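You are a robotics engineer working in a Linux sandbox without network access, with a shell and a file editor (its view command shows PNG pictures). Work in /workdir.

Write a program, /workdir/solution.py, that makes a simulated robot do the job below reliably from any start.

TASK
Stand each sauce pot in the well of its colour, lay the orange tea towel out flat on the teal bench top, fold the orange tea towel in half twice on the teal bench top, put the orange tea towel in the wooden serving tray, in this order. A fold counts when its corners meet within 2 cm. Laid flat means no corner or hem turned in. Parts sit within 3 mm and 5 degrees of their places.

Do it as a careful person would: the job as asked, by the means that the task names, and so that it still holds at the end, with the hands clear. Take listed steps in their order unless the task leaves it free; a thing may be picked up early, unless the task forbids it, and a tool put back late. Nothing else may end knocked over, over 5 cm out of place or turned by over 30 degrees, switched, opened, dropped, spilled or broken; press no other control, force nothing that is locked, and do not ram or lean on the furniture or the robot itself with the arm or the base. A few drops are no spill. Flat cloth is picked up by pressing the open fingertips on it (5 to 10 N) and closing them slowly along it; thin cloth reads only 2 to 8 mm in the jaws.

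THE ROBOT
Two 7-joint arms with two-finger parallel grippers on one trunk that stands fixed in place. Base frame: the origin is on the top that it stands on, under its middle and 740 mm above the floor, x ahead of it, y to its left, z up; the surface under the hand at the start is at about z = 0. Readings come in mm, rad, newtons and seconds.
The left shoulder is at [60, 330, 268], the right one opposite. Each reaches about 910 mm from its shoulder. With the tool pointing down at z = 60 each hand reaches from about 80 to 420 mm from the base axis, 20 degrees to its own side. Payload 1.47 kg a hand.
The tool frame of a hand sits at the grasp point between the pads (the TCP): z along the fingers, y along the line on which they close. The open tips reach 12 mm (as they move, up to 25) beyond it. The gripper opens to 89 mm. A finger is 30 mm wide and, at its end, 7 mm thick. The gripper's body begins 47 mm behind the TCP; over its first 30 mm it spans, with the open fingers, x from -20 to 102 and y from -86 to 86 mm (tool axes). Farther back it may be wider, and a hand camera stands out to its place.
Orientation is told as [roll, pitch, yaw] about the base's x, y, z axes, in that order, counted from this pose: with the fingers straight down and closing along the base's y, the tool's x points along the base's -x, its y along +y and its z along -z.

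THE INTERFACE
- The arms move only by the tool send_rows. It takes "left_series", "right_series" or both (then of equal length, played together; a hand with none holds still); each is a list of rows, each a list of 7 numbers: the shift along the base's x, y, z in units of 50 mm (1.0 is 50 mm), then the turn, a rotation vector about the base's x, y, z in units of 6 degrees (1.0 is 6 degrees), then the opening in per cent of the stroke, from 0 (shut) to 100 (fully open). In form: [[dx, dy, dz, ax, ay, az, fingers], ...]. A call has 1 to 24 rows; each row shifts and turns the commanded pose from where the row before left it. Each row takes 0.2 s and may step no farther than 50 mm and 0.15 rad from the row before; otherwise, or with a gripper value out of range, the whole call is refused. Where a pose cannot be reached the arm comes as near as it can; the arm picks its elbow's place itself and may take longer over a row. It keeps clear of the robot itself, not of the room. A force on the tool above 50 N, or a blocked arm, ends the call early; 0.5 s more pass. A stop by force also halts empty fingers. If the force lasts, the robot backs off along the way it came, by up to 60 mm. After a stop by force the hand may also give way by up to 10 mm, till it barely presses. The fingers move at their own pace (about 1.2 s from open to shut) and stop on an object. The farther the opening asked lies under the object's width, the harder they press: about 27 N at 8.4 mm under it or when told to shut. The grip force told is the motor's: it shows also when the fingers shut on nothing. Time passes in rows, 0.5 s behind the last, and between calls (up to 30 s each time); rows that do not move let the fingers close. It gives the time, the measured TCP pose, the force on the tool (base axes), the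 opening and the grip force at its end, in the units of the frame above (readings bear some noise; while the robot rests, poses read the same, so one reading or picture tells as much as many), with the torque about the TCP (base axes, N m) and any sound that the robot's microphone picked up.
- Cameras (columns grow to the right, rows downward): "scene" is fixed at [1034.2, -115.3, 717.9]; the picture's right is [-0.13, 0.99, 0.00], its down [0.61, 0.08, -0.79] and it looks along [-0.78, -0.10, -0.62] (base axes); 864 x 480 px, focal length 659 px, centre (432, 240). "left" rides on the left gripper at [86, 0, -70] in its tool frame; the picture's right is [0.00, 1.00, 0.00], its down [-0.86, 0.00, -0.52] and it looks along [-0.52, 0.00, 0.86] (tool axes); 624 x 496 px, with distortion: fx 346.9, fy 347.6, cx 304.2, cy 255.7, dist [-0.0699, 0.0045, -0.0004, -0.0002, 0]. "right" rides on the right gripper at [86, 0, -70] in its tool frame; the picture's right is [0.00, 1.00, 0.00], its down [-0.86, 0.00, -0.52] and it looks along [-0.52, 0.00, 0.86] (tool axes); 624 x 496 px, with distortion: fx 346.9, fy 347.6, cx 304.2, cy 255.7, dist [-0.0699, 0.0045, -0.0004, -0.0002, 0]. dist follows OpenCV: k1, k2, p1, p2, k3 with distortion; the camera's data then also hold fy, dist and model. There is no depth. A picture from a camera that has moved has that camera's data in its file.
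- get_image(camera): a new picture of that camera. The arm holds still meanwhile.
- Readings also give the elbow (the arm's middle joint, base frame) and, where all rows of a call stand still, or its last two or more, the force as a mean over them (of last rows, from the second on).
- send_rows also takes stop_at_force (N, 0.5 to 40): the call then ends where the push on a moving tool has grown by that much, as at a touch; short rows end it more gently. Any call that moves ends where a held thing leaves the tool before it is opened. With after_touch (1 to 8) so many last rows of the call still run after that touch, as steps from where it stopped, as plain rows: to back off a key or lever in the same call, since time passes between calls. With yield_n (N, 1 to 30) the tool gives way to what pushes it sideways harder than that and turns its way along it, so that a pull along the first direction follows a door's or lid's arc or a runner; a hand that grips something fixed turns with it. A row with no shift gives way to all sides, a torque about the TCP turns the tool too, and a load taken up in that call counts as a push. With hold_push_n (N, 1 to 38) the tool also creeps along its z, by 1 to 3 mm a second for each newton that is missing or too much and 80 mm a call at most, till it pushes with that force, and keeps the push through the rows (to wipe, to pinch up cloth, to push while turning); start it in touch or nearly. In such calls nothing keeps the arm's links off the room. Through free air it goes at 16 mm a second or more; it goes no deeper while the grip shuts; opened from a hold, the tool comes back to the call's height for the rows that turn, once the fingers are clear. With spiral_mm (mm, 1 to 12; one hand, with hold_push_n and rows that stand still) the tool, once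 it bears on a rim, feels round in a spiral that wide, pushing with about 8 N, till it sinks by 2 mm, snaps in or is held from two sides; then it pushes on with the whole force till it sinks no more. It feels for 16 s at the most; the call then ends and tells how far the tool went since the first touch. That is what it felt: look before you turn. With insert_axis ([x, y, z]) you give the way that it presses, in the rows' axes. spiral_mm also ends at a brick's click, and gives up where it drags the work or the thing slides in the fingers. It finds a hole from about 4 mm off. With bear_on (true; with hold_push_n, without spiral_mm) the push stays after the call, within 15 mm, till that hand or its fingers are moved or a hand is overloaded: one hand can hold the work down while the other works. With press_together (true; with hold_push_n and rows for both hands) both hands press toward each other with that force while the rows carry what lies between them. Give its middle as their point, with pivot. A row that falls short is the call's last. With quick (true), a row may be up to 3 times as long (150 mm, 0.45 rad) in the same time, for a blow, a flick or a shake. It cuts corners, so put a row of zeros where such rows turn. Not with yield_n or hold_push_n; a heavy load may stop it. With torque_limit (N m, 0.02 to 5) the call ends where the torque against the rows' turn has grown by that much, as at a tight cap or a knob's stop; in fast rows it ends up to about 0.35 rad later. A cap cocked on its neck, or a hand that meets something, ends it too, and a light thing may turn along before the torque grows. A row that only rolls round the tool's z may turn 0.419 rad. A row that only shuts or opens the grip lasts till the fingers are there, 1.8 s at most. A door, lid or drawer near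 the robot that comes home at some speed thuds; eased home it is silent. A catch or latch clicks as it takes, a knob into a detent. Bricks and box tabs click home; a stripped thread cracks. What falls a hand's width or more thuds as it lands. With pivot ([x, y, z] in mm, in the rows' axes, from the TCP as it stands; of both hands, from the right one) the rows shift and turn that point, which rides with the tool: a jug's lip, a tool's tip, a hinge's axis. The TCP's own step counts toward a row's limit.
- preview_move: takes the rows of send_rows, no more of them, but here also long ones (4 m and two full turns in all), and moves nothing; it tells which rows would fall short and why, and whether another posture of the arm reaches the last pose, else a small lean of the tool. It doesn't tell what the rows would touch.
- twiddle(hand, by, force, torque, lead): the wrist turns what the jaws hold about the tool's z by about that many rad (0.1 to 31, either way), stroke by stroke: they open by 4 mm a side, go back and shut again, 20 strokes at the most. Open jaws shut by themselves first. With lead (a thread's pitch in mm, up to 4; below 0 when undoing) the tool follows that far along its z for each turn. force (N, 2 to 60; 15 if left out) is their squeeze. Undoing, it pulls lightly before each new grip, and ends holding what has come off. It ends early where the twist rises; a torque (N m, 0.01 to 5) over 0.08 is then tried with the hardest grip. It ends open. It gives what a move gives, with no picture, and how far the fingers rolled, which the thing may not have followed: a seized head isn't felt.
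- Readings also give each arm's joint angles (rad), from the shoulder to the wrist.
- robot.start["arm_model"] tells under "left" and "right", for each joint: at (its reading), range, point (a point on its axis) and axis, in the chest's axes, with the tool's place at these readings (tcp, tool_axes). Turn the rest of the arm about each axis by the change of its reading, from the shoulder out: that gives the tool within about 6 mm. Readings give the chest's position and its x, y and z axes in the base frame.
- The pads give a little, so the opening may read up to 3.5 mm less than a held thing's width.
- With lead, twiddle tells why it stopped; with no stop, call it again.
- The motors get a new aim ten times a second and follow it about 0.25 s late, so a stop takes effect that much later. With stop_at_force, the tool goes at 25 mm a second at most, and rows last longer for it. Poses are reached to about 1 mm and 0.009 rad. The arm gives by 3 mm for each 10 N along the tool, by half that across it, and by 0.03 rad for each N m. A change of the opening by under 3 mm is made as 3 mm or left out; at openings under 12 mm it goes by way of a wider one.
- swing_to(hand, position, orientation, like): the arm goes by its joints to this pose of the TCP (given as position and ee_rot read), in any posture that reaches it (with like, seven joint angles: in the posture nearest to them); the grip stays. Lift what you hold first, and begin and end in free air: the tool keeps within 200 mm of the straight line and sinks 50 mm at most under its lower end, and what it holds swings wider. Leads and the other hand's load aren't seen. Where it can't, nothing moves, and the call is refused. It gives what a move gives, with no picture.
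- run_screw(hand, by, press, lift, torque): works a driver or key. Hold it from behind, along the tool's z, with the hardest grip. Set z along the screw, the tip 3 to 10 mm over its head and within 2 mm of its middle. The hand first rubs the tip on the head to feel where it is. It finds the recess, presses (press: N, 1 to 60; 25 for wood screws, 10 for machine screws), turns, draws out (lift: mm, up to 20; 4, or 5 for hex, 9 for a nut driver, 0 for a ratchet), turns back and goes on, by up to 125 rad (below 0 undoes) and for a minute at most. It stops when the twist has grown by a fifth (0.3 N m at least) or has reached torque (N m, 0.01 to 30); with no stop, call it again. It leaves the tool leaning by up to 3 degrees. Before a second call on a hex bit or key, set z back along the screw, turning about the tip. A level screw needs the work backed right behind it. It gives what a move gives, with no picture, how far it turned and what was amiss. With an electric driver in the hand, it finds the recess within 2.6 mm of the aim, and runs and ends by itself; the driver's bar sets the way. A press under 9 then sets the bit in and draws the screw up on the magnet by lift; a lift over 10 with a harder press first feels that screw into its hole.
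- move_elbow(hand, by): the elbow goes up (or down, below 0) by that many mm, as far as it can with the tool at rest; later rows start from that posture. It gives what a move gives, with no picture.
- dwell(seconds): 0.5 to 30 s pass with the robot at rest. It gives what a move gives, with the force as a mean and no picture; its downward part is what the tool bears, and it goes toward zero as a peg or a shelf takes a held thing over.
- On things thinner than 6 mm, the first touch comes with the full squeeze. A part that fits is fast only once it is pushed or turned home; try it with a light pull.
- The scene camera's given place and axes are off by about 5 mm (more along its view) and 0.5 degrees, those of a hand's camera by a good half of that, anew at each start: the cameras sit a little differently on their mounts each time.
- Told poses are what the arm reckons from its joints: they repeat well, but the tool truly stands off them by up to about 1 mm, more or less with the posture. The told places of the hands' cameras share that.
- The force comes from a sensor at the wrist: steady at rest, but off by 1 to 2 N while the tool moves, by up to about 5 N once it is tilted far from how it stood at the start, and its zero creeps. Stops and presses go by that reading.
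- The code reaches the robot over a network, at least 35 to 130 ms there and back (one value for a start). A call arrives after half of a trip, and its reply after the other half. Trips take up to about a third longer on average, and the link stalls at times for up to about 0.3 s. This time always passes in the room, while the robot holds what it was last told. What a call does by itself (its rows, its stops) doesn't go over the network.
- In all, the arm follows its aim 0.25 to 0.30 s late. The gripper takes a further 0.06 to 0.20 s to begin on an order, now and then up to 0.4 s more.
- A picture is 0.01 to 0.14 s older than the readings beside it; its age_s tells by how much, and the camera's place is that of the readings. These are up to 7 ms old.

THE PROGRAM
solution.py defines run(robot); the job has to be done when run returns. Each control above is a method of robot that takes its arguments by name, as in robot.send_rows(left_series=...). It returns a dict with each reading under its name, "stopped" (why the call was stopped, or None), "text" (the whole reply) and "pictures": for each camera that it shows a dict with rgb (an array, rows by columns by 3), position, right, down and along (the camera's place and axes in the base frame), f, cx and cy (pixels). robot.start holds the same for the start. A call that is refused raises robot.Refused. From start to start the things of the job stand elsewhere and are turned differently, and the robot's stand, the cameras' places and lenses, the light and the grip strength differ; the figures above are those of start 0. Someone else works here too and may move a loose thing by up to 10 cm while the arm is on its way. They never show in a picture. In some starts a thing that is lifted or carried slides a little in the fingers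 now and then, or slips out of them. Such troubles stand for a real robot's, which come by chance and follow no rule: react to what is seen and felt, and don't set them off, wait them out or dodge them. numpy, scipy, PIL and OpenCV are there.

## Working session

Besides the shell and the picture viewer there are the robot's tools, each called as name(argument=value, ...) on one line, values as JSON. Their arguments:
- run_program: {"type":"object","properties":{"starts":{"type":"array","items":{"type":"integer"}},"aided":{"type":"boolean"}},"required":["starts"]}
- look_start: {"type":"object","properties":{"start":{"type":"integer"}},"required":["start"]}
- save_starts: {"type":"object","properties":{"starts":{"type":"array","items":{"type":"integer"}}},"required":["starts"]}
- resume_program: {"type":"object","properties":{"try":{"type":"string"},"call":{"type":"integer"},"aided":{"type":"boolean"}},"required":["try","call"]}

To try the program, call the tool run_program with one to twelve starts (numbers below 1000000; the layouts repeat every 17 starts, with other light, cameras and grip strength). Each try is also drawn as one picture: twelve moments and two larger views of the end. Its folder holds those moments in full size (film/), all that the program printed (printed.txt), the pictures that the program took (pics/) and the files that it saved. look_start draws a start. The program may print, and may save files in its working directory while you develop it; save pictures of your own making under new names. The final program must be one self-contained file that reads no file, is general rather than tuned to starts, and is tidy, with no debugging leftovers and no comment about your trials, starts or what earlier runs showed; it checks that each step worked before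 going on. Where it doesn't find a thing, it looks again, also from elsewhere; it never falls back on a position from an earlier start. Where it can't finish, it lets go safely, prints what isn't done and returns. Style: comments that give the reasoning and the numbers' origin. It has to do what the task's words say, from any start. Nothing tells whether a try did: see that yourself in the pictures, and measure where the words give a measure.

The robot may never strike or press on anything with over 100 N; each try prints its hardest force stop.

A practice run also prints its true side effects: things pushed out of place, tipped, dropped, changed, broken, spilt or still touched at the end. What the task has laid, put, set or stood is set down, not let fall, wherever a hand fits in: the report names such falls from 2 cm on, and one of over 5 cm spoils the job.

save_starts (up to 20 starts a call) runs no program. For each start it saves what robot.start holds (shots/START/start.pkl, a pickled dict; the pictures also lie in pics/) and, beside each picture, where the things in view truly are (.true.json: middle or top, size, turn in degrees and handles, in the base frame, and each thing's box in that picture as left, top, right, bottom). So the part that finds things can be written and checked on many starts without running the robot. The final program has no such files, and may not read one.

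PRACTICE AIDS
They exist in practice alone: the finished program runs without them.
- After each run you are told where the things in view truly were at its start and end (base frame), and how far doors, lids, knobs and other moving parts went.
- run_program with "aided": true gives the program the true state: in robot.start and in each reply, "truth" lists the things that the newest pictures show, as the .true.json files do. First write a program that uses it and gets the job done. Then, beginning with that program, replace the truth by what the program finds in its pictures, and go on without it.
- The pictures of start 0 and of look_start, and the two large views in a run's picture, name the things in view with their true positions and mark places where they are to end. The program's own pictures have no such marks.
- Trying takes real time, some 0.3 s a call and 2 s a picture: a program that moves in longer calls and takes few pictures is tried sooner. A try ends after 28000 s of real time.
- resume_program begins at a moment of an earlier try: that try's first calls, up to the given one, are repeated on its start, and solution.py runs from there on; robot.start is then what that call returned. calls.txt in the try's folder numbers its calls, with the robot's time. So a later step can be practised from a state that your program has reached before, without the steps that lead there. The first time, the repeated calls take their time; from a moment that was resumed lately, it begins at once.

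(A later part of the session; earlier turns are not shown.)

```bash
cd /workdir; sed -n 262,505p dev/p4_towel.py
```

```text
# ------------------------------------------------------ laying the towel flat

def flaws(seen):
    """What the towel lacks to lie flat, in mm: of its length, its width and each corner.
    Flat cloth measures up to 11 mm under its size, and its corners up to 7 mm rounded;
    the least that a hem or a corner turns in is about 15 mm."""
    return np.r_[(LONG, SHORT) - seen.spans.min(axis=1) - 12, seen.cuts - 9].clip(0)


class Flatten(ClothHands):
    """Lifted near both ends of a long hem, the towel hangs flat and can be laid flat. In
    a heap these corners are not to be seen, so gravity finds them: the end that trails
    last is a corner, the end that trails last from a corner is the opposite one, and when
    the towel is laid from these two the other two stick out."""

    def __init__(self, robot):
        super().__init__(robot)
        self.chance = np.random.default_rng(0)   # so that a repeated try differs a little
        self.trailed = False   # the towel lies as it was trailed, its best end toward the aid
        self.lays = []         # the directions in which it has been laid from a hem since then
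        self.tidied = []       # the flaws worked on since it was last laid

    def tip_pose(self, hand, tip, gap=PINCH_GAP):
        """The hand over a tip, closing as nearly across it as may be; else None."""
        yaw = heading(tip.spot - tip.place)
        if hand == self.aid:
            yaw = self.yaw + np.clip(wrap(yaw + 180 - self.yaw), -50, 50)
        return next(filter(None, (self.either_way(hand, tip.spot, yaw + turn, gap)
                                  for turn in (0, 25, -25, 50, -50, 75, -75))), None)

    def best_end(self, seen, likely):
        """Of the ends that the lead hand can pinch, the way to the one that sticks out most.
        One that shows a corner's stripes counts for more, as does one toward `likely`."""
        def merit(way):
            tip = seen.tip(way)
            if self.tip_pose(self.lead, tip) is None:
                return -np.inf
            corner = any(dist(hem.marks[0], tip.place) < 18 for hem in seen.hems)
            return (dist(tip.place, seen.middle) + 90 * corner + 30 * tip.plain + 60 * way @ likely
                    + self.chance.uniform(0, 25))

        return max(direction(np.arange(0.0, 360.0, 20.0)), key=merit)

    def take_end(self, hand, seen, way):
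        """Pinches the towel across the end that lies farthest along `way`. The height of a
        heap is not known, so the hand looks again from close by, and feels for the cloth.
        If it catches nothing, it tries wider."""
        tip = seen.tip(way)
        low = self.tip_pose(hand, tip)
        self.gap[hand] = PINCH_GAP
        hovers = [low.moved(-height * low.axes[:, 2]) for height in (130, 100, 65)] if low else []
        seen = any(self.in_reach(hand, pose) and self.travel(hand, pose) for pose in hovers) and self.outline_now(hand)
        if not seen:
            return False
        LOG("  end", hand, tip, seen.tip(way, tip.place))
        tip = seen.tip(way, tip.place)
        for gap in (PINCH_GAP, 72.0) if tip.plain or hand == self.lead else ():
            low, self.gap[hand] = self.tip_pose(hand, tip, gap), gap
            if low is None or not self.travel(hand, low.moved(65 * UP)):
                break
            self.move({hand: low.moved(30 * UP)}, 25.0)
            self.move({hand: low}, 6.0, stop_at_force=6.0)
            if self.close_on([hand], steps=[(0.0, 0.0, 0.0, int(gap / 10))]):
                return True
        return False

    def trail(self):
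        """The lead hand lifts the towel clear, over the aid's end of the work area, and
        lays most of it out toward its own side."""
        hand, middle = self.lead, self.middle
        start, turned = middle - 240 * self.side, self.yaw - 60 * self.side[1]
        self.last_seen = start
        self.stand_off(self.aid)
        self.last_seen = middle + 60 * self.side
        via = (self.tips(hand)[:2] + start) / 2
        via[0] = max(via[0], middle[0])
        return (self.lift([hand], 60.0) and self.has_cloth(hand)
                and self.haul({hand: [(at(via, 400), turned), (at(start, 480), turned)]})
                and self.haul({hand: [(at(middle + 195 * self.side, 165), self.yaw)]}, 35.0))

    def spread(self, way, reach, beyond):
        """Lifts the towel with both hands, draws it taut between them and drags it along `way`:
        1 is away from the robot, -1 toward it. The cloth hangs 220 mm, and its lower hem lands
        tucked under unless it is then dragged on for some 50 mm. The hands stop 42 mm up and
        about `reach` past the middle, with room to go `beyond`. Tells whether both still have it."""
        middle, forward = self.middle, way * AHEAD
        span = dist(*(self.tips(h)[:2] for h in HANDS))
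        offset = {self.aid: -np.clip(span / 2, 155, 178)}
        offset[self.lead] = offset[self.aid] + np.clip(span - 20, 215, 330)

        def both(points):
            return {h: [(p + at(offset[h] * self.side, 0), self.yaw) for p in points] for h in HANDS}

        if not (self.lift(HANDS, 50.0, 25.0) and self.haul(both([at(middle, 300)]), 35.0)):
            return False
        # Opposite corners lie 488 mm apart, and each is held some 25 mm in.
        self.go({self.lead: [(at(middle + (offset[self.aid] + 448) * self.side, 300), self.yaw)]}, 10.0, stop_at_force=3.0)
        offset[self.lead] = offset[self.aid] + (self.tips(self.lead) - self.tips(self.aid))[:2] @ self.side - 4
        LOG("  span", offset[self.lead] - offset[self.aid], way, [self.opening(h) for h in HANDS], self.now["time"])
        self.go(self.shifted([self.lead], (-35 * self.side, 300)))   # slack for the swivels
        self.last_seen, self.tidied = middle, []
        for late, short in sorted(itertools.product(range(-30, 91, 15), range(0, 91, 15)), key=lambda o: abs(o[0]) + 1.1 * o[1]):
            end = middle + (reach + late) * forward
            path = [at(end - (270 - short) * forward, z) for z in (275, 240)] + [at(end, 42)]
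            last = at(end + beyond * forward, 5)
            poses = depth_in(self.bench, last) > 32 and self.tip_poses(both(path + [last]))
            if poses:
                for hand in HANDS:
                    self.prepare(hand, poses[hand])
                if self.reaches(self.tip_poses(both(path))):
                    LOG("  lay", late, short)
                    return self.haul(both(path[:1]), 35.0) and self.haul(both(path[1:]), 28.0)
        return False

    def drag(self, hands, way, run, gap):
        """Drags the cloth under the leading fingertips, which press with 4 N, as far of that
        run as the hands can go; meanwhile they open to that gap."""
        def possible(run):
            ends = {h: self.pose(h).moved(at(run * way, 0)) for h in hands}
            return all(self.tips_allowed(h, p.p) and self.in_reach(h, p) and self.clearance(p, gap) > 5
                       and depth_in(self.bench, self.tips(h)[:2] + (run + gap / 2) * way) > 12 for h, p in ends.items())

        run = next(filter(possible, np.arange(run, 0.0, -5.0)), 0.0)
        LOG("  drag", run)
        self.rub(hands, 4.0, way, (0.3 * run, gap, 7.0, 4), (0.7 * run, gap, 7.0, int(run / 12) + 1))
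        self.release(hands)

    def lay_by_hem(self, way, turn_over=False):
        """Lays the towel with the held hem leading. The strip between the fingers and the
        hem hangs in front, so the hands land going backward, which draws it out. They open
        with the front finger on the cloth, which undoes the pinch, and drag on till all is
        taut again. Dragged the other way, the towel lands on its other face, and the strip
        is stroked out."""
        way = -way if turn_over else way
        self.lays.append(way)
        forward = way * AHEAD
        if not (self.spread(way, 80, 30) if turn_over else self.spread(way, 40, 45)):
            return
        lands = {h: self.pinch_pose(h, self.tips(h)[:2] + 45 * forward, self.yaw) for h in HANDS}
        if turn_over or not all(lands.values()):
            self.go(self.shifted(HANDS, (0.0, 7)), 14.0)
            self.release(HANDS, 45 * forward)
        elif not self.move({h: dipped(lands[h], at(self.tips(h)[:2] - 28 * forward, 8), 0.0, forward, 7.0) for h in HANDS}, 14.0):
            self.drag(HANDS, forward, 80.0, 50.0)

    @staticmethod
    def hem_spots(seen, hem):
        """Where to pinch near both ends of a long hem, or None if it is no whole hem. At its
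        far end the cloth may taper, as where it is folded from corner to corner."""
        def point(along, inward):
            return hem.marks[-1] + (along - STRIPE_PITCH * (len(hem.marks) - 1), inward) @ hem.last

        far = [point(u, v) for u in np.arange(LONG - END_IN - 8, 275, -12) for v in (HEM_IN, 34, 28)]
        far = next((p for p in far if seen.depth(p) > 23), None)
        whole = len(hem.marks) >= 5 and seen.depth(point(350, 12)) > -8 and seen.depth(point(435, 0)) < 0
        return [hem.marks[0] + (END_IN, HEM_IN) @ hem.first, far] if whole and far is not None else None

    def hands_at(self, spots, gap=PINCH_GAP):
        """Both hands over two spots, closing square to the line between them."""
        spots = sorted(spots, key=lambda p: -p @ self.side)
        return {h: self.pinch_pose(h, p, heading(spots[1] - spots[0]), gap) for h, p in zip((self.lead, self.aid), spots)}

    def long_hem(self, seen):
        """The hands' poses at the long hem that shows most of itself, and the direction of its
        lay. Of two flaps that overlap that is the upper one, which lifts off freely. The
        hem that trailed in the last lay is the one that lies best."""
        options = []
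        for hem in seen.hems:
            spots = self.hem_spots(seen, hem)
            poses = spots and abs(unit(spots[1] - spots[0])[1]) > 0.35 and self.hands_at(spots)
            way = -int(np.sign(hem.first[1] @ AHEAD))
            LOG("  hem", hem.marks[0], len(hem.marks), hem.score, spots, way, poses and all(poses.values()))
            if poses and all(poses.values()):
                options.append((len(hem.marks) + hem.score - 3 * (self.lays[-1:] == [way]), poses, way))
        return max(options, key=lambda o: o[0])[1:] if options else None

    def by_opposite_corners(self):
        """Takes the trailing end too and lays the towel from both. Where that end lies too near
        to be the opposite corner, the towel is put down; it is then a better one to start from."""
        seen = self.see_from(self.aid, self.middle - 100 * self.side, 380.0, self.yaw - 45 * self.side[1])
        length = dist(seen.tip(-self.side).place, self.tips(self.lead)[:2]) if seen else 0.0
        LOG("  length", length)
        if length < 300 or not self.take_end(self.aid, seen, -self.side):
            end = max((self.middle + s * self.side for s in range(140, 330, 20)),
                      key=lambda p: min(depth_in(self.bench, p), 70) + p @ self.side / 10)
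            self.trailed = self.go({self.lead: [(at(end, 18), self.yaw)]}, 35.0)
        elif self.spread(-1, 70, 30) and self.haul(self.shifted(HANDS, (-25 * AHEAD, 8)), 20.0):
            self.release(HANDS)

    def drag_out(self, seen, a, b, lacking):
        """Drags the towel by the side of its frame from a anticlockwise to b. That draws out
        a pleat, and unrolls what is tucked under at the far side, which stays behind on the bench."""
        outward, long_side = -left_of(unit(b - a)), dist(a, b) > (LONG + SHORT) / 2
        lines = [(a + b) / 2 + s * unit(b - a) for s in ((-120, 120) if long_side else (0,))]
        spots = [seen.points[seen.nearest(p)] - 22 * outward for p in lines]
        hand = self.lead if outward @ self.side > 0 else self.aid
        poses = self.hands_at(spots, 12.0) if long_side else {hand: self.either_way(hand, spots[0], heading(outward) + 90, 12.0)}
        runs = [run for run in np.arange(min(lacking + 50, 100), 19.0, -10.0)
                if self.room_at(at(np.linspace(a, b, 9) + run * outward, 5)) > 5]
        LOG("TIDY drag", long_side, outward, lacking, runs[:1], self.now["time"])
        if not (runs and all(poses.values()) and min(depth_in(self.bench, p + 45 * outward) for p in spots) > 0
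                and self.come_down(poses, 12.0, seen)):
            return False
        self.drag(poses, outward, runs[0], 12.0)
        return True

    def stroke_corner(self, seen, k):
        """Strokes a corner that is turned over on top back out, and presses its kink flat."""
        before, corner, after = seen.frame[[k - 1, k, (k + 1) % 4]]
        outward = unit(unit(corner - before) + unit(corner - after))
        edge = seen.points[seen.nearest(corner)]
        reach = seen.cuts[k] + 18
        hand = self.lead if (corner - seen.middle) @ self.side > 0 else self.aid
        pose = self.either_way(hand, edge - reach * outward, heading(outward) + 90, 12.0)
        LOG("TIDY corner", hand, edge, seen.cuts[k], self.now["time"])
        if not self.come_down({hand: pose}, 12.0, seen):
            return False
        self.go(self.shifted([hand], (0.0, seen.z + 4), (reach * outward, seen.z + 4)), 9.0)
        self.rub([hand], 5.0, outward, (6.0, 12.0, 0.0, 2))
        self.release([hand])
        return True

    def tidy(self, seen):
        """Works on a small flaw of a towel that lies open; tells whether there was one to try.
        Each remedy is tried once after a lay, a drag across the towel twice."""
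        lacking = flaws(seen)
        if seen.share < 0.72 or lacking[1] > 70 or lacking[2:].max() > 45:
            return False
        sides = [(seen.frame[k], seen.frame[(k + 1) % 4]) for k in range(4)]
        remedies = []
        for flaw, pair in ((1, (0, 2)), (0, (1, 3))):
            # First by a true hem; of two, by the one that led the lay and has the pleat behind it.
            pair = sorted(pair, key=lambda k: (seen.hem_share(*sides[k], STRIPE_IN[1 - flaw]) < 0.5,
                                               -sum(self.lays[-1:]) * (sides[k][0] + sides[k][1])[0]))
            remedies += [(self.drag_out, *sides[k], lacking[flaw]) for k in pair * (1 + flaw) if lacking[flaw]]
        for k in np.nonzero(lacking[2:])[0]:
            remedies += [(self.stroke_corner, k), (self.drag_out, *sides[2 if k < 2 else 0], lacking[2 + k])]
        tried = list(self.tidied)
        for remedy, *details in remedies:
            # A side or a corner is known again by the direction in which it lies.
            place = np.mean(details[:2], axis=0) if remedy == self.drag_out else seen.frame[details[0]]
            name = int(np.round(heading((place - seen.box[0]) / (SHORT, LONG)) / 45)) % 8
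```

```bash
cd /workdir; cat dev/p1t_see.py; cat dev/dbg.py; cat dev/e4.py; cat dev/rs.py; cat dev/b.sh
```

```text
# --------------------------------------------------------- finding the towel

# Measured in pictures of the towel lying flat: its sides, and how far inside a long and
# a short hem a pale stripe runs.
LONG, SHORT = 400.0, 280.0
STRIPE_IN, STRIPE_PITCH = (19.5, 39.0), 39.0

# The sides point away from the corner; the cloth lies anticlockwise from the first.
Corner = namedtuple("Corner", "place sides angle crooked")
Hem = namedtuple("Hem", "marks first last score")   # the axes there: along it, and inward
Tip = namedtuple("Tip", "place spot plain")


def disc(radius):
    return cv2.getStructuringElement(cv2.MORPH_ELLIPSE, (2 * radius + 1,) * 2)


def line_through(points):
    """A point on the best line, and its direction from the first point to the last."""
    way = np.linalg.svd(points - points.mean(axis=0))[2][0]
    return points.mean(axis=0), way * np.sign(way @ (points[-1] - points[0]))


def crossing(p, a, q, b):
    return p + a * np.linalg.lstsq(np.c_[a, -b], q - p, rcond=None)[0][0]


def find_heap(views, bench, tray):
    """The crumpled towel as two posts to keep off, a wide low and a narrow high one."""
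    grid = Grid(bench.min(axis=0), bench.max(axis=0), 4.0)
    orange = (grid.share(views, "orange", 25.0) > 0.3) & (depth_in(tray.footprint, grid.xy) < -10)
    points = outline(ndimage.binary_opening(ndimage.binary_closing(orange, iterations=3), iterations=2))
    if len(points) < 40:
        return []
    middle, radius = cv2.minEnclosingCircle(grid.place(points[:, ::-1]).astype(np.float32))
    return [(*middle, 0.9 * radius, 0, 40), (*middle, 0.5 * radius, 0, 90)]


class Outline:
    """The towel's outline on the level z, within the polygon `region`, from one picture:
    a point every 2 mm, anticlockwise. `free` tells where bare bench shows just outside
    it, so that it is the cloth's edge there and not that of something hiding the cloth.
    Wood is close to the towel's colour: all that `tray` hides is left out, and without a
    tray to leave out, the towel is taken to lie on wood and only its orange counts."""

    def __init__(self, view, region, tray, z=2.0):
        self.view, self.z = view, z
        grid = Grid(region.min(axis=0), region.max(axis=0), 1.5)
        allowed = depth_in(region, grid.xy) > 0
        if tray is not None:
            foot, eye = tray.footprint, view.origin
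            tops = eye[:2] + (foot - eye[:2]) * (eye[2] - z) / (eye[2] - WALL_Z)
            allowed &= depth_in(cv2.convexHull(np.r_[foot, tops].astype(np.float32))[:, 0], grid.xy) < -6
        orange, cloth = (((view.sample(view.mask[m], at(grid.xy, z)) > 0.5) & allowed).astype(np.uint8)
                         for m in ("orange", "cloth"))
        orange = cv2.morphologyEx(orange, cv2.MORPH_OPEN, np.ones((2, 2), np.uint8)) & orange
        mask = cv2.morphologyEx(orange, cv2.MORPH_CLOSE, disc(6))
        if tray is not None:
            # The pale stripes count only beside orange: the arms have nearly their colour.
            mask = cv2.morphologyEx(mask | cloth & cv2.dilate(orange, disc(9)), cv2.MORPH_CLOSE, disc(2))
        border = outline(cv2.morphologyEx(mask, cv2.MORPH_OPEN, disc(2)))
        self.found = len(border) > 60
        if not self.found:
            return
        self.cells = grid.xy[cv2.fillPoly(np.zeros_like(mask), [border], 1) > 0]
        self.share = len(self.cells) * grid.cell ** 2 / (LONG * SHORT)   # of the flat towel's area
        self.middle = self.cells.mean(axis=0)
        points = ndimage.gaussian_filter1d(grid.place(border[:, ::-1]), 1.0, axis=0, mode="wrap")
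        if cv2.contourArea(points.astype(np.float32), oriented=True) < 0:
            points = points[::-1]
        run = np.cumsum(np.linalg.norm(points - np.roll(points, 1, axis=0), axis=1))
        even = np.arange(0.0, run[-1], 2.0)
        points = np.stack([np.interp(even, run, c, period=run[-1]) for c in points.T], axis=1)
        along = np.roll(points, -2, axis=0) - np.roll(points, 2, axis=0)
        self.outward = -left_of(along) / np.maximum(np.linalg.norm(along, axis=1, keepdims=True), 1e-6)
        self.points = points + grid.cell / 2 * self.outward   # the border ran through the cells' middles
        teal = view.sample(view.mask["teal"], at(self.points + 6 * self.outward, z))
        self.free = ndimage.uniform_filter1d(teal, 7, mode="wrap") > 0.35

    def nearest(self, place):
        return int(np.linalg.norm(self.points - place, axis=1).argmin())

    def depth(self, place):
        """How far a place lies inside the outline; below 0 outside."""
        return cv2.pointPolygonTest(self.points.astype(np.float32), tuple(map(float, place)), True)

    def stretch(self, i, first, last):
        """The outline from `first` to `last` mm past its point i; before it below 0."""
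        return self.points[(i + np.linspace(first / 2, last / 2, 24).round().astype(int)) % len(self.points)]

    @cached_property
    def corners(self):
        """Where the outline turns outward by 35 degrees or more within 30 mm either way."""
        points, count = self.points, len(self.points)
        ahead, behind = (np.roll(points, k, axis=0) - points for k in (-15, 15))
        angles = np.degrees(np.arctan2(*behind.T[::-1]) - np.arctan2(*ahead.T[::-1])) % 360
        sharpest = ndimage.minimum_filter1d(angles, 25, mode="wrap")
        corners = []
        for i in np.nonzero((angles == sharpest) & (angles < 145))[0]:
            if self.free[(i + np.arange(-18, 19)) % count].mean() < 0.85:
                continue
            parts = self.stretch(i, 6, 52), self.stretch(i, -6, -52)
            (p, a), (q, b) = map(line_through, parts)
            meet = crossing(p, a, q, b)
            crooked = float(np.std(parts[0] @ left_of(a)) + np.std(parts[1] @ left_of(b)))
            corners.append(Corner(meet if dist(meet, points[i]) < 12 else points[i], (a, b),
                                  (heading(b) - heading(a)) % 360, crooked))
        return corners

    @cached_property
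    def box(self):
        """The tightest rectangle round it: middle, direction of the long side, size."""
        middle, size, yaw = cv2.minAreaRect(self.points.astype(np.float32))
        return np.array(middle), yaw + 90 * (size[0] < size[1]), np.array(sorted(size, reverse=True))

    @cached_property
    def frame(self):
        """That rectangle's corners, anticlockwise; the first two share a long side."""
        return rectangle(*self.box)

    @cached_property
    def spans(self):
        """The cloth's length and its width, each on seven lines spread over the rectangle."""
        middle, yaw, size = self.box
        local = (self.points - middle) @ direction([yaw, yaw + 90]).T
        return np.array([[np.ptp(local[np.abs(local[:, 1 - k] - line) < 2.5, k])
                          for line in np.linspace(-1, 1, 7) * max(size[1 - k] / 2 - 25, 0)] for k in (0, 1)])

    @cached_property
    def cuts(self):
        """How much of each corner is missing: how far the cloth stays from where its two
        sides would meet. Unlike the rectangle's corner, that holds for skewed cloth too."""
        cuts = []
        for i in map(self.nearest, self.frame):
            meet = crossing(*line_through(self.stretch(i, 35, 110)), *line_through(self.stretch(i, -35, -110)))
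            cuts.append(dist(meet, self.points[self.nearest(meet)]))
        return np.array(cuts)

    def end(self, way):
        """The middle of the side of its rectangle that faces `way`, on the cloth's edge."""
        middle = self.box[0]
        near = np.abs((self.points - middle) @ left_of(way)) < 15
        return middle + ((self.points[near] - middle) @ way).max() * way

    def hem_share(self, a, b, stripe_in):
        """How much of the outline from a anticlockwise to b is a true hem and not a fold,
        told by the pale stripe that runs `stripe_in` mm inside a hem."""
        i = self.nearest(a)
        part = self.stretch(i, 20, 2 * ((self.nearest(b) - i) % len(self.points)) - 20)
        inside = part[:, None] + np.outer(stripe_in + np.array([-2.5, 0, 2.5]), left_of(unit(b - a)))
        orange = self.view.sample(self.view.mask["orange"], at(inside, self.z))
        return float((orange.min(axis=1) < 0.3).mean())

    def weave(self, origin, along, inward, turns, span, cell):
        """Fits the stripes of flat cloth in a patch beside a hem. The patch's `cell` is
        given along the hem and inward, from a corner or a stripe's end at `origin`. It may
        shift by `span` mm and turn. Returns the correlation, the origin and the turn."""
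        u, v = Grid(*np.transpose(cell), 3.0).xy.reshape(-1, 2).T
        near = np.minimum(*(np.abs(x % STRIPE_PITCH - STRIPE_PITCH / 2) for x in (u + STRIPE_PITCH / 2, v)))
        stripes = (9.0 - near).clip(0, 6)   # 12 mm wide, and blurred
        stripes = unit(stripes - stripes.mean())
        shifts = Grid((-span, -span), (span + 1, span + 1), 2.0).xy.reshape(-1, 2)
        fits = []
        for turn in turns:
            axes = np.array([along, inward]) @ direction([turn, turn + 90])
            pale = self.view.sample(self.view.pale, at(origin + shifts[:, None] + np.c_[u, v] @ axes, self.z)).clip(0.5, 0.9)
            pale -= pale.mean(axis=1, keepdims=True)
            scores = pale @ stripes / (np.linalg.norm(pale, axis=1) + 0.2)
            fits.append((float(scores.max()), origin + shifts[scores.argmax()], axes))
        return max(fits, key=lambda f: f[0])

    @cached_property
    def hems(self):
        """The long hems that start at a true corner, told from a fold's corner by the
        stripes, each followed from stripe to stripe as far as it lies flat and uncovered."""
        hems = []
        for corner in self.corners:
            a, b = corner.sides
            middle = heading(unit(a) + unit(b))
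            fits = [self.weave(corner.place, *direction([middle - s, middle + s]), range(-15, 16, 5), 6, ((13, 62), (9, 50)))
                    for s in (45, -45)]
            score, origin, axes = max(fits, key=lambda f: f[0])
            if score < 0.72 or abs(corner.angle - 90) > 30:
                continue
            marks, first = [origin, origin + STRIPE_PITCH * axes[0]], axes
            while len(marks) < 10:
                fit, place, turned = self.weave(marks[-1] + STRIPE_PITCH * axes[0], *axes, (-6, -3, 0, 3, 6), 4, ((-26, 20), (8, 38)))
                # Where the stripes run on beyond it, the line is no hem.
                if fit < 0.75 or self.weave(place, *turned, (0,), 0, ((-26, 20), (-38, -8)))[0] > 0.7:
                    break
                marks.append(place)
                axes = turned
            hems.append(Hem(np.array(marks), first, axes, score))
        return hems

    def tip(self, way, near=None):
        """The end that lies farthest along `way`, of those within 60 mm of `near` if that
        is given: its place, the middle of the cloth 28 mm in from it, and whether it is
        in plain view."""
        astray = 0 if near is None else np.linalg.norm(self.points - near, axis=1) > 60
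        i = (self.points @ way - 1e4 * astray).argmax()
        ring = self.cells[np.abs(np.linalg.norm(self.cells - self.points[i], axis=1) - 28) < 6]
        plain = self.free[(i + np.arange(-10, 11)) % len(self.free)].mean() > 0.6
        return Tip(self.points[i], ring.mean(axis=0) if len(ring) else self.middle, plain)

    def still_fits(self, view):
        """Whether a later picture agrees with this outline to 8 mm, as far as it shows it."""
        inner, outer = (at(self.points[self.free] + d * self.outward[self.free], self.z) for d in (-8, 8))
        cloth, bench = view.mask["orange"], view.mask["teal"]
        agree = view.sample(cloth, inner).sum() + view.sample(bench, outer).sum()
        differ = view.sample(bench, inner).sum() + view.sample(cloth, outer).sum()
        return differ < 0.15 * agree + 5

import time as _time, traceback as _tb
np.set_printoptions(precision=2, suppress=True, linewidth=200)
def _f(x):
    if isinstance(x, (float, np.floating)): return '%.3g' % x if abs(x) < 100 else '%.0f' % x
    if isinstance(x, np.ndarray):
        m = np.abs(x).max() if x.size else 0
        return str(np.round(x.astype(float), 2).tolist() if m < 5 else np.round(x.astype(float), 1).tolist() if m < 100 else np.round(x).astype(int).tolist()).replace(' ', '')
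    if isinstance(x, (tuple, list)): return '(' + ' '.join(map(_f, x)) + ')'
    if isinstance(x, dict): return '{' + ' '.join(_f(np.array(v) if isinstance(v, list) else v) for v in x.values()) + '}'
    return str(x)
def LOG(*a):
    with open('log.txt', 'a') as f: print(*map(_f, a), file=f)
def truth(a, name):
    r = [x for x in a.now.get('truth') or [] if name in x['name']]
    return r[0] if r else None
def TRUE(a, name):
    t = truth(a, {'red': 'chilli', 'white': 'garlic', 'green': 'mint', 'yellow': 'mango'}.get(name, name))
    return t and {k: v for k, v in t.items() if k in (('own_corners', 'lies_open', 'top_z') if name == 'towel' else ('centre', 'tilt'))}
def DEBUG_LOOK(a, cam='scene'):
    if a.aided: a.look(cam); LOG('  scene', '#%d' % a.pics, a.calls, TRUE(a, 'towel'), [a.opening(h) for h in HANDS])
def DEBUG_LIMIT(a):
    if a.now['time'] > T_LIMIT: raise GiveUp('time')
T_LIMIT = 950
class Dbg(TowelJob):
    calls = 0
    def note(self, reply):
        self.calls += 1
        if reply.get('stopped') and 'as was asked' not in reply['stopped']: LOG('   STOP', self.calls, reply['stopped'][:110])
        for h in HANDS:
            if reply.get(h + '_elbow', [0])[0] < -100: LOG('   ELBOW', self.calls, h, np.array(reply[h + '_elbow']))
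        return super().note(reply)
    def reaches(self, paths):
        self.calls += 1
        series = self.rows(paths, step=400.0, row_turn=1.5)
        try: text = self.robot.preview_move(**{h + "_series": r for h, r in series.items()})['text']
        except self.robot.Refused as e: text = 'short REFUSED ' + str(e)
        r = 'short' not in text
        if not r: LOG('   short', self.calls, [(h, p[-1].p, p[-1].yaw, p[-1].lean) for h, p in paths.items()], text[:260].replace('\n', ' '))
        return r
    pics = 0
    def look(self, camera):
        self.pics += 1
        return super().look(camera)
    def travel(self, hand, goal, *a, **k):
        r = super().travel(hand, goal, *a, **k)
        if not r: LOG('   no travel', self.calls, hand, self.pose(hand).p, goal.p, goal.yaw, goal.lean)
        return r
    def move(self, paths, step=48.0, **o):
        r = super().move(paths, step, **o)
        for h, p in paths.items():
            g = p if isinstance(p, Pose) else p[-1]
            if not r and self.off(h, g) > 8: LOG('   OFF', self.calls, h, self.pose(h).p, g.p, g.yaw, g.lean)
        return r
def main(robot, *steps):
    j = Dbg(robot); j.aided = bool(robot.start.get('truth'))
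    try:
        for s in steps: s(j)
    except GiveUp as e: LOG('GIVEUP', e); print('GIVEUP', e)
    except Exception: LOG(_tb.format_exc()); print(_tb.format_exc()[-300:])
    j.drop_all() if hasattr(j, 'lead') else None
    for h in HANDS: j.park(h)
    LOG('done', j.now['time'], _time.process_time())
def run(robot):
    main(robot, Dbg.survey, Dbg.calibrate, Dbg.stand_pots, Dbg.do_towel)
"""rs.py extra.py TRY:TIME ... : builds solution.py for resuming; prints the call numbers"""
import sys,re,json,pickle,os
S={}
for a in sys.argv[2:]:
    run,t=a.split(':'); t=float(t)
    C=[l.split() for l in open(f'/workdir/runs/{run}/calls.txt') if l[0].isdigit()]
    c=[x for x in C if float(x[1])<=t+.5][-1]
    k=int(run.split('start')[1].split('_')[0]); st={'mount':{}}
    src=run
    if not any(l.startswith('survey') for l in open(f'/workdir/runs/{run}/log.txt')): src='017_start%d'%k
    for l in open(f'/workdir/runs/{src}/log.txt'):
        if l.startswith('mount'): st['mount'][l.split()[2]]=json.loads(re.search(r'\[.*?\]',l).group())
        if l.startswith('survey'):
            st['bench']=json.loads(re.search(r'\[\[.*?\]\]',l).group()); m=re.search(r'\]\] \((\[.*?\]) ([-0-9.]+)\)',l)
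            if m: st['tray']=(json.loads(m.group(1)),float(m.group(2)))
        if l.startswith('area'): st['middle']=json.loads(re.search(r'\[.*?\]',l).group())
    st['k']=k; S[float(c[1])]=st; print(run,c)
p=pickle.load(open('/workdir/shots/0/start.pkl','rb'))
open('/tmp/extra.py','w').write('STATES=%r\nMODEL=%r\n'%(S,{k:p[k] for k in('arm_model','chest position')})+'''
def resumed(robot):
    t = robot.start['time']; st = STATES[min(STATES, key=lambda s: abs(s - t))]
    for k, v in MODEL.items(): robot.start.setdefault(k, v)
    j = Dbg(robot); j.aided = True; j.k = st['k']
    j.bench = np.array(st['bench'], float); j.tray = Tray(*st['tray'])
    for h, m in st['mount'].items(): j.mount[h] = np.array(m)
    j.gap = {h: 0.0 if j.opening(h) < 14 else j.opening(h) for h in HANDS}
    if 'middle' in st:
        j.well_colours = list(COLOURS); j.pots = {c: (w, FLOOR_Z) for c, w in j.wells.items()}
        j.heap = [(*st['middle'], 0, 0, 0)]; j.choose_sides()
    return j
def guarded(robot, f):
    j = resumed(robot)
    try: f(j)
    except GiveUp as e: LOG('GIVEUP', e); print('GIVEUP', e)
    except Exception: LOG(_tb.format_exc()); print(_tb.format_exc()[-300:])
'''+open(sys.argv[1]).read())
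os.system('sh /workdir/dev/b.sh /tmp/extra.py')
cd /workdir; cat dev/p0_core.py dev/p1_see.py dev/p1t_see.py dev/p2_room.py dev/p3_pots.py dev/p4_towel.py dev/dbg.py "$@" > solution.py; python3 -c "import ast;ast.parse(open(\"solution.py\").read())"; date
```

```bash
cd /workdir; cat dev/p2_room.py; cat dev/xm.py
```

```text
# ------------------------------------------------- keeping clear of the room

# The fence stands about 205 mm behind the origin. Poses are chosen so that an upright
# elbow stays before the first x; no move is made that takes it past the second.
REAR_PLANNED, REAR_NEVER = -135.0, -180.0


def tip_length(gap):
    """How far the fingertips reach beyond the TCP. The fingers swing on 55 mm links:
    12 mm when open and at most 25, as the interface says."""
    return np.sqrt(55.0 ** 2 - (35.5 - (STROKE - gap) / 2) ** 2) - 30.0


def elbow_rear(x, sideways):
    """The rearmost x of the elbow's housing, which reaches 60 mm round the joint and
    120 mm along its axis; `sideways` is that axis' x."""
    return x - 60.0 - 60.0 * np.abs(sideways)


def hand_points(gap):
    """Points on the outside of the hand, in its tool frame."""
    tip, half = tip_length(gap), gap / 2
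    blocks = [((-15, 0, 15), (half, half + 8), (tip, tip - 20)),       # pads
              ((-15, 15), (half + 20,), (tip - 42,)),                  # finger roots
              ((-20, 20), (half + 42,), (-47, -77)),                   # knuckles
              ((70, 86, 102), (0, 20), (-47, -90)),                    # camera
              ((-38, 38), (0, 55), (-80, -150)),                       # body
              ((-70,), (20,), (-85, -130)),                            # box on its back
              ((-45, 45), (25,), (-200, -260)), ((0,), (50,), (-200, -260))]   # wrist
    points = np.array([p for block in blocks for p in itertools.product(*block)], float)
    return np.r_[points, points * [1, -1, 1]]


class Room(Arms):
    """The arms together with what is known of the bench and the things on it."""

    def __init__(self, robot):
        super().__init__(robot)
        self.bench, self.tray, self.heap = None, None, []
        self.pots = {}                                        # colour: (place, height of its foot)
        self.load = dict.fromkeys(HANDS, np.zeros((0, 3)))    # a held pot, in the tool frame

    def posts(self, without=()):
        """Upright cylinders to keep off, as rows of x, y, radius, bottom, top."""
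        posts = [(0, 0, 52, 0, 60), (20, 0, 40, 55, 112), (-70, 0, 40, 55, 112),
                 (-15, 0, 28, 0, 900)]                        # the mast between the arms
        for x, y, _ in self.shoulder.values():
            posts += [(x, y, 64, 0, 14), (x, y, 48, 0, 200), (x, y, 78, 190, 330)]
        posts += [(*place, POT_RADIUS, 0, foot + POT_HEIGHT)
                  for colour, (place, foot) in self.pots.items() if colour not in without]
        return np.array(posts + ([] if "towel" in without else self.heap), float)

    def room_at(self, points, without=()):
        """The least distance from the points to the posts and the tray."""
        posts, z = self.posts(without), points[:, 2:]
        aside = np.linalg.norm(points[:, None, :2] - posts[:, :2], axis=2) - posts[:, 2]
        room = np.max([aside, z - posts[:, 4], posts[:, 3] - z], axis=0).min()
        for shape, top in ((self.tray.footprint, RIM_Z), (self.tray.box, WALL_Z)) if self.tray else ():
            room = min(room, np.maximum(-depth_in(shape, points), z[:, 0] - top).min())
        return float(room)

    def clearance(self, pose, gap, without=()):
        return self.room_at(pose.p + hand_points(gap) @ pose.axes.T, without)

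    def wrist(self, hand, pose):
        """The wrist joint as seen from the shoulder. It lies 247 mm behind the TCP and
        76 mm to the side, in the upright plane of the arm (arm_model)."""
        along = pose.axes[:, 2]
        flange = pose.p - 247.0 * along - self.shoulder[hand]
        return flange + 76.0 * unit(np.cross(np.cross(UP, flange), along))

    def stretch(self, hand, pose):
        return float(np.linalg.norm(self.wrist(hand, pose)))

    def rear(self, hand, pose):
        """How far back the elbow reaches when it stands over the line from shoulder to
        wrist; the upper arm is 298 mm long and the forearm 351 mm (arm_model)."""
        wrist = self.wrist(hand, pose)
        span, level = np.linalg.norm(wrist), np.linalg.norm(wrist[:2])
        opened = np.arccos(np.clip((298.0 ** 2 + span ** 2 - 351.0 ** 2) / (2 * 298.0 * span), -1, 1))
        out = 298.0 * np.cos(np.arctan2(wrist[2], level) + opened)
        return elbow_rear(self.shoulder[hand][0] + out * wrist[0] / level, wrist[1] / level)

    def in_reach(self, hand, pose):
        """The arm spans 134 to 648 mm. Folded up, or with its wrist over its own foot, it
        pushes its elbow back toward the fence. The robot keeps a wrist 180 mm from the
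        other arm's shoulder."""
        wrist = self.wrist(hand, pose)
        return (160 < np.linalg.norm(wrist) < 628 and wrist[:2] @ direction(self.bearing(hand, pose.p)) > 60
                and abs(self.twist(hand, pose)) < 155 and self.rear(hand, pose) > REAR_PLANNED
                and dist((pose.p - 200 * pose.axes[:, 2])[:2], self.shoulder[other(hand)][:2]) > 190)

    def route(self, hand, start, goal, z=0.0, near=190.0):
        """Way points on an arc round the hand's own shoulder, at the height z or more:
        a straight line might pass too near the arm's foot."""
        ends = [np.array([dist(p.p[:2], self.shoulder[hand][:2]), self.bearing(hand, p.p),
                          self.twist(hand, p), max(p.p[2], z), *p.lean]) for p in (start, goal)]
        legs = max(1 if near < 200 else 2, int(np.ceil(abs(ends[1][1] - ends[0][1]) / 28.0)))
        way = []
        for k in range(legs + 1):
            radius, bearing, twist, height, *lean = ends[0] + (ends[1] - ends[0]) * k / legs
            radius = max(radius, near) if 0 < k < legs else radius
            place = self.shoulder[hand][:2] + radius * direction(bearing)
            way.append(Pose(at(place, height), bearing + 180 + twist, lean))
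        return way[0 if start.p[2] < z - 3 else 1:] + ([goal] if goal.p[2] < z else [])

    def along(self, hand, start, way):
        """Poses every 30 mm or 15 degrees along the way points."""
        poses = []
        for a, b in zip([start] + way, way):
            a, b = self.unwound(hand, a), self.unwound(hand, b)
            count = int(max(dist(a.p, b.p) / 30, abs(a.yaw - b.yaw) / 15)) + 2
            poses += [a.toward(b, s) for s in np.linspace(0, 1, count)[1:]]
        return poses

    def clear_route(self, hand, start, goal, gap, load, without=()):
        """The lowest route on which the hand, and the tool-frame points of its `load`,
        keep 12 mm off everything, or as much as they have at its ends; else None."""
        points = np.r_[hand_points(gap), load]

        def room(pose):
            return self.room_at(pose.p + points @ pose.axes.T, without)

        need = min(12.0, room(start) - 1, room(goal) - 1)
        back = min(REAR_PLANNED, self.rear(hand, start), self.rear(hand, goal)) - 12
        for z, near in itertools.product((0.0, 115.0, 150.0, 190.0, 260.0, 330.0), (190.0, 280.0, 380.0)):
            way = self.route(hand, start, goal, z, near)
            if all(room(p) > need and self.rear(hand, p) > back for p in self.along(hand, start, way)):
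                return way
        return None

    def foresee(self, hand, joints, poses):
        """For the arm following the poses from these joints: how far back its elbow
        reaches at each, and a cost that is under 1.5 where the elbow stays upright, off
        the fence and every joint off its stop."""
        chain = self.chain[hand]
        track = chain.follow(joints, poses)
        points, axes = (np.array(part) for part in zip(*(chain.state(q)[:2] for q in track)))
        rear = elbow_rear(points[:, 3, 0], axes[:, 3, 0])
        elbow, wrist = (points[:, k, :2] - points[0, 0, :2] for k in (3, 5))
        aside = (elbow * left_of(wrist)).sum(axis=1) / np.linalg.norm(wrist, axis=1)
        spare = np.minimum(track - chain.range[:, 0], chain.range[:, 1] - track).min(axis=1)
        cost = ((np.maximum(REAR_PLANNED - rear, 0) / 15) ** 2 + (aside / 100) ** 2
                + (track[:, 2] / 1.2) ** 2 + (np.maximum(0.15 - spare, 0) / 0.06) ** 2)
        return rear, float(cost.max())

    def prepare(self, hand, way):
        """Where the hand is in free air, swivels the elbow to the posture from which the
        arm follows the way best. Returns the cost that is left."""
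        here = self.pose(hand)
        poses = self.along(hand, here, way)
        body = here.p + np.r_[hand_points(self.gap[hand]), self.load[hand]] @ here.axes.T
        room = min(self.room_at(body), body[:, 2].min(), 50.0)
        for _ in range(3):
            cost = self.foresee(hand, self.joints(hand), poses)[1]
            if cost < 1.5 or room < 20:
                break
            options = [(self.foresee(hand, q, poses)[1], q) for q in self.chain[hand].swivels(self.joints(hand), room / 2)]
            least, like = min(options, key=lambda o: o[0], default=(cost, None))
            if least > cost - 0.6 or not self.swing(hand, here, like):
                break
            LOG("   swivel", hand, cost, least, self.off(hand, here))
            cost = least
        return cost

    def move(self, paths, step=48.0, **options):
        for hand, path in paths.items():
            poses = self.along(hand, self.pose(hand), [path] if isinstance(path, Pose) else list(path))
            rear = self.foresee(hand, self.joints(hand), poses)[0]
            if rear.min() < min(REAR_NEVER, rear[0] - 3):
                LOG("   FENCE", hand, rear[0], rear.min(), poses[0].p, poses[-1].p)
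                return "the elbow would meet the fence"
        return super().move(paths, step, **options)

    def travel(self, hand, goal, step=48.0, without=()):
        """Takes the hand to the goal if there is a way; tells whether it got there. A way
        that no one posture serves is taken leg by leg."""
        if self.off(hand, goal) < 2:
            return True
        way = self.clear_route(hand, self.pose(hand), goal, self.gap[hand], self.load[hand], without)
        if way is None:
            return False
        legs = [way] if self.prepare(hand, way) < 2.5 else [[pose] for pose in way]
        for leg in legs:
            if len(legs) > 1:
                self.prepare(hand, leg)
            if not self.reaches({hand: leg}) or self.move({hand: leg}, step):
                return False
        return self.off(hand, goal) < 8

    def rest_pose(self, hand):
        """High up on the hand's own side, out of the other hand's way and view."""
        bearing = 48.0 * np.sign(self.shoulder[hand][1])
        return Pose(at(self.shoulder[hand][:2] + 400 * direction(bearing), 380), bearing + 180)

    def park(self, hand):
        goal = self.rest_pose(hand)
        if self.off(hand, goal) > 15 and not self.travel(hand, goal):
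            here = self.pose(hand)
            self.move({hand: here.moved(-80 * here.axes[:, 2])})
            self.swing(hand, goal)

    def viewpoint(self, hand, target, distance, twist, lean=0.0):
        """A pose whose camera has the target at that distance, 18 degrees off the
        fingers' direction: in the upper part of the picture, clear of the fingers."""
        pose = Pose(np.zeros(3), self.bearing(hand, target) + 180 + twist, (lean, 0))
        sight = np.array([86.0, 0, -70]) + distance * np.array([-0.31, 0, 0.95])
        return pose.to(target - pose.axes @ sight)

    def look_at(self, hand, target, distance, twists=(0, 50, -50, 100, -100), leans=(0, 20, -20, -40)):
        """A picture of the target from the first viewpoint that the hand can take."""
        self.park(other(hand))
        self.gap[hand] = STROKE
        for lean, twist in itertools.product(leans, twists):
            pose = self.viewpoint(hand, target, distance, twist, lean)
            if (self.in_reach(hand, pose) and self.clearance(pose, self.gap[hand]) > 10
                    and self.travel(hand, pose)):
                return self.look(hand)
        return None

    def nearer_hand(self, place):
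        return min(HANDS, key=lambda h: dist(place[:2], self.shoulder[h][:2]))


def other(hand):
    return HANDS[1 - HANDS.index(hand)]
def corners(j, tag='', cam='scene'):
    j.look(cam); t = truth(j, 'towel'); LOG('C', tag, '#%d' % j.pics, t and np.array(t['own_corners']), t and t['top_z'], [j.opening(h) for h in HANDS], j.now['time']); return t and np.array(t['own_corners'])
def top(j, d=330., z=6.):
    j.stand_off('left'); return j.see_from('right', j.last_seen, d, z=z)
def axis(seen, out):
    mid, yaw, size = seen.box
    ax = max(direction([yaw, yaw + 90, yaw + 180, yaw + 270]), key=lambda d: d @ out)
    mine = seen.points[np.abs((seen.points - mid) @ left_of(ax)) < 15]
    return mid + ax * ((mine - mid) @ ax).max(), ax
def feel(j, hand, tag):
    LOG('  F', tag, j.tips(hand), j.pose(hand).lean, j.force(hand), np.array(j.now[hand + '_torque']), j.opening(hand))
def epinch(j, hand, edge, out, gap, h, n=None, push=7., beside=6., cap=10., slide=1.0, probe=True):
    n = n or round(gap / 7.5); yaw = 180 + wrap(2 * (heading(out) + 90)) / 2
    dip = lambda g: min(cap, np.degrees(np.arcsin(min(1, h / (g + 7)))))
    spot = edge - (gap / 2 - beside) * out
    LOG('EP', hand, edge, dict(gap=gap, h=h, push=push, beside=beside, slide=slide))
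    pose = dipped(j.pinch_pose(hand, spot, yaw, gap), at(spot, 8), gap, out, dip(gap))
    j.come_down({hand: pose}, gap); feel(j, hand, 'air')
    if probe:
        j.rub([hand], push, out); feel(j, hand, 'down'); corners(j, 'down', hand)
    j.rub([hand], push, out, *[(-slide * gap / 2 / n, g, dip(g), 1) for g in np.linspace(gap, 0, n + 1)[1:]])
    feel(j, hand, 'shut'); corners(j, 'shut', hand)
def peel(j, hand, out, back=True):
    p, yaw = j.tips(hand)[:2], j.pose(hand).yaw
    j.go({hand: [(at(p - 8 * out, 30), yaw), (at(p - 40 * out, 75), yaw)]}, 25.); corners(j, 'peel', hand)
    if back:
        j.go({hand: [(at(p - 8 * out, 30), yaw), (at(p, 14), yaw)]}, 25.); j.release([hand])
        j.smooth(hand, p + 34 * out, out, yaw)
def bpinch(j, hand, edge, out, gap, drop, push=9., beside=6., aim=-0.3, k=0.3, stepmm=4., pics=False):
    yaw = 180 + wrap(2 * (heading(out) + 90)) / 2
    spot = edge - (gap / 2 - beside) * out
    LOG('BP', hand, edge, dict(gap=gap, h=drop, push=push, beside=beside, aim=aim))
    pose = dipped(j.pinch_pose(hand, spot, yaw, gap), at(spot, 8 + drop), gap, out, edge_dip(gap, drop))
    j.come_down({hand: pose}, gap)
    here = j.pose(hand); j.send({hand: [row(here, here, gap)] * 2})
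    f0, t0 = j.force(hand), np.array(j.now[hand + '_torque'])
    def shape(g, d): return dipped(here, at((g - gap) / 2 * out, 0), g, out, edge_dip(g, d))
    def balance(g):
        f, t = j.force(hand) - f0, np.array(j.now[hand + '_torque']) - t0
        return (1000 * t @ np.cross(at(out, 0), UP) - tip_length(g) * f[:2] @ out) / max(f[2], 2.) / (g / 2 + 3.5), f[2]
    last = shape(gap, drop); g = gap; trace = []
    j.send({hand: [row(last, last, g)] * 6}, hold_push_n=push)
    for n in range(40):
        b, fz = balance(g); trace.append('%.0f/%.2f:%.2f(%.0f)' % (j.opening(hand), drop, b, fz))
        drop = float(np.clip(drop - k * (np.clip(b, -1.3, 1.3) - aim), 0., 9.))
        if g < gap or abs(b - aim) < 0.4 or n > 8: g -= stepmm
        if g < 14: break
        new = shape(g, drop); j.gap[hand] = g
        j.send({hand: [row(last, new, g)] + [row(new, new, g)] * 3}, hold_push_n=push); last = new
    LOG('  ', ' '.join(trace))
    if pics: corners(j, 'half', hand)
    j.rub([hand], push, out, (-j.gap[hand] / 2, 0., edge_dip(j.gap[hand], drop), 3))
    feel(j, hand, 'shut')
def dpinch(j, hand, edge, out, gap, draw, layers=2, push=18., beside=5., aim=-0.5, pics=(), stepmm=5.):
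    yaw = 180 + wrap(2 * (heading(out) + 90)) / 2; drop = layers * 0.75
    spot = edge - (gap / 2 - beside - draw) * out
    LOG('DP', hand, edge, dict(gap=gap, draw=draw, push=push))
    d0 = drop - 1.2 if draw else drop
    pose = dipped(j.pinch_pose(hand, spot, yaw, gap), at(spot, 8 + drop), gap, out, edge_dip(gap, d0))
    j.come_down({hand: pose}, gap)
    here = j.pose(hand); j.send({hand: [row(here, here, gap)] * 2})
    free = j.wrench(hand)
    def shape(g, d, run): return dipped(here, at(((g - gap) / 2 - run) * out, 0), g, out, edge_dip(g, d))
    def balance(g):
        f, t = j.wrench(hand) - free
        return (1000 * t @ np.cross(at(out, 0), UP) - tip_length(g) * f[:2] @ out) / max(f[2], 2.) / (g / 2 + 3.5), f[2]
    last = shape(gap, d0, 0); g = gap; trace = []
    if draw:
        way = [shape(gap, d0, r) for r in [0] * 6 + list(np.linspace(0, draw, 4))]
        j.send({hand: [row(a, b, g) for a, b in zip(way, way[1:])]}, hold_push_n=6.); last = way[-1]
    new = shape(g, drop, draw)
    j.send({hand: [row(last, new, g)] + [row(new, new, g)] * 6}, hold_push_n=push); last = new
    for n in range(40):
        b, fz = balance(g); trace.append('%.0f/%.2f:%.2f(%.0f)' % (j.opening(hand), drop, b, fz))
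        if n in pics: corners(j, 'g%.0f' % g, hand)
        drop = float(np.clip(drop - 0.35 * (np.clip(b, -1.3, 1.3) - aim), 0., 9.))
        if g < 16: break
        if g < gap or abs(b - aim) < 0.4 or n > 8: g -= stepmm
        new = shape(g, drop, draw); j.gap[hand] = g
        j.send({hand: [row(last, new, g)] + [row(new, new, g)] * 3}, hold_push_n=push); last = new
    LOG('  ', ' '.join(trace))
    j.rub([hand], push, out, (-j.gap[hand] / 2, 0., edge_dip(j.gap[hand], drop), 3))
    feel(j, hand, 'shut'); j.move({hand: j.pose(hand).moved(14 * UP)})
def cpinch(j, hand, edge, out, gap, drop, push=18., beside=5., n=8, pics=(), turn=0):
    yaw = 180 + wrap(2 * (heading(out) + 90)) / 2 + turn
    spot = edge - (gap / 2 - beside) * out
    LOG('CP', hand, edge, dict(gap=gap, drop=drop, push=push, beside=beside))
    dip = lambda g: np.sign(drop) * edge_dip(g, abs(drop))
    j.come_down({hand: dipped(j.pinch_pose(hand, spot, yaw, gap), at(spot, 16), gap, out, dip(gap))}, gap)
    feel(j, hand, 'air')
    gaps = np.linspace(gap, 0, n + 1)[1:]; done = 0
    for k in list(pics) + [n]:
        j.rub([hand], push, out, *[(-gap / 2 / n, g, dip(g), 2) for g in gaps[done:k]]); done = k
        feel(j, hand, 'step'); corners(j, 'g', hand)
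    j.move({hand: j.pose(hand).moved(14 * UP)})
def hang(j, hand, z=200.):
    j.lift([hand], 70., 25.); corners(j, 'up', hand); j.lift([hand], z, 25.); corners(j, 'hang')
def tdrag(j, hand, spot, way, run, push=4., gap=12., turn=90, dip=0.):
    LOG('TD', spot, way, run, push, gap, turn)
    pose = j.either_way(hand, np.array(spot, float), heading(way) + turn, gap)
    j.come_down({hand: pose.moved(4 * UP)}, gap)
    j.rub([hand], push, way, (run, gap, dip, int(run / 5) + 1)); j.lift([hand], 50.); corners(j, 'td', hand)
```

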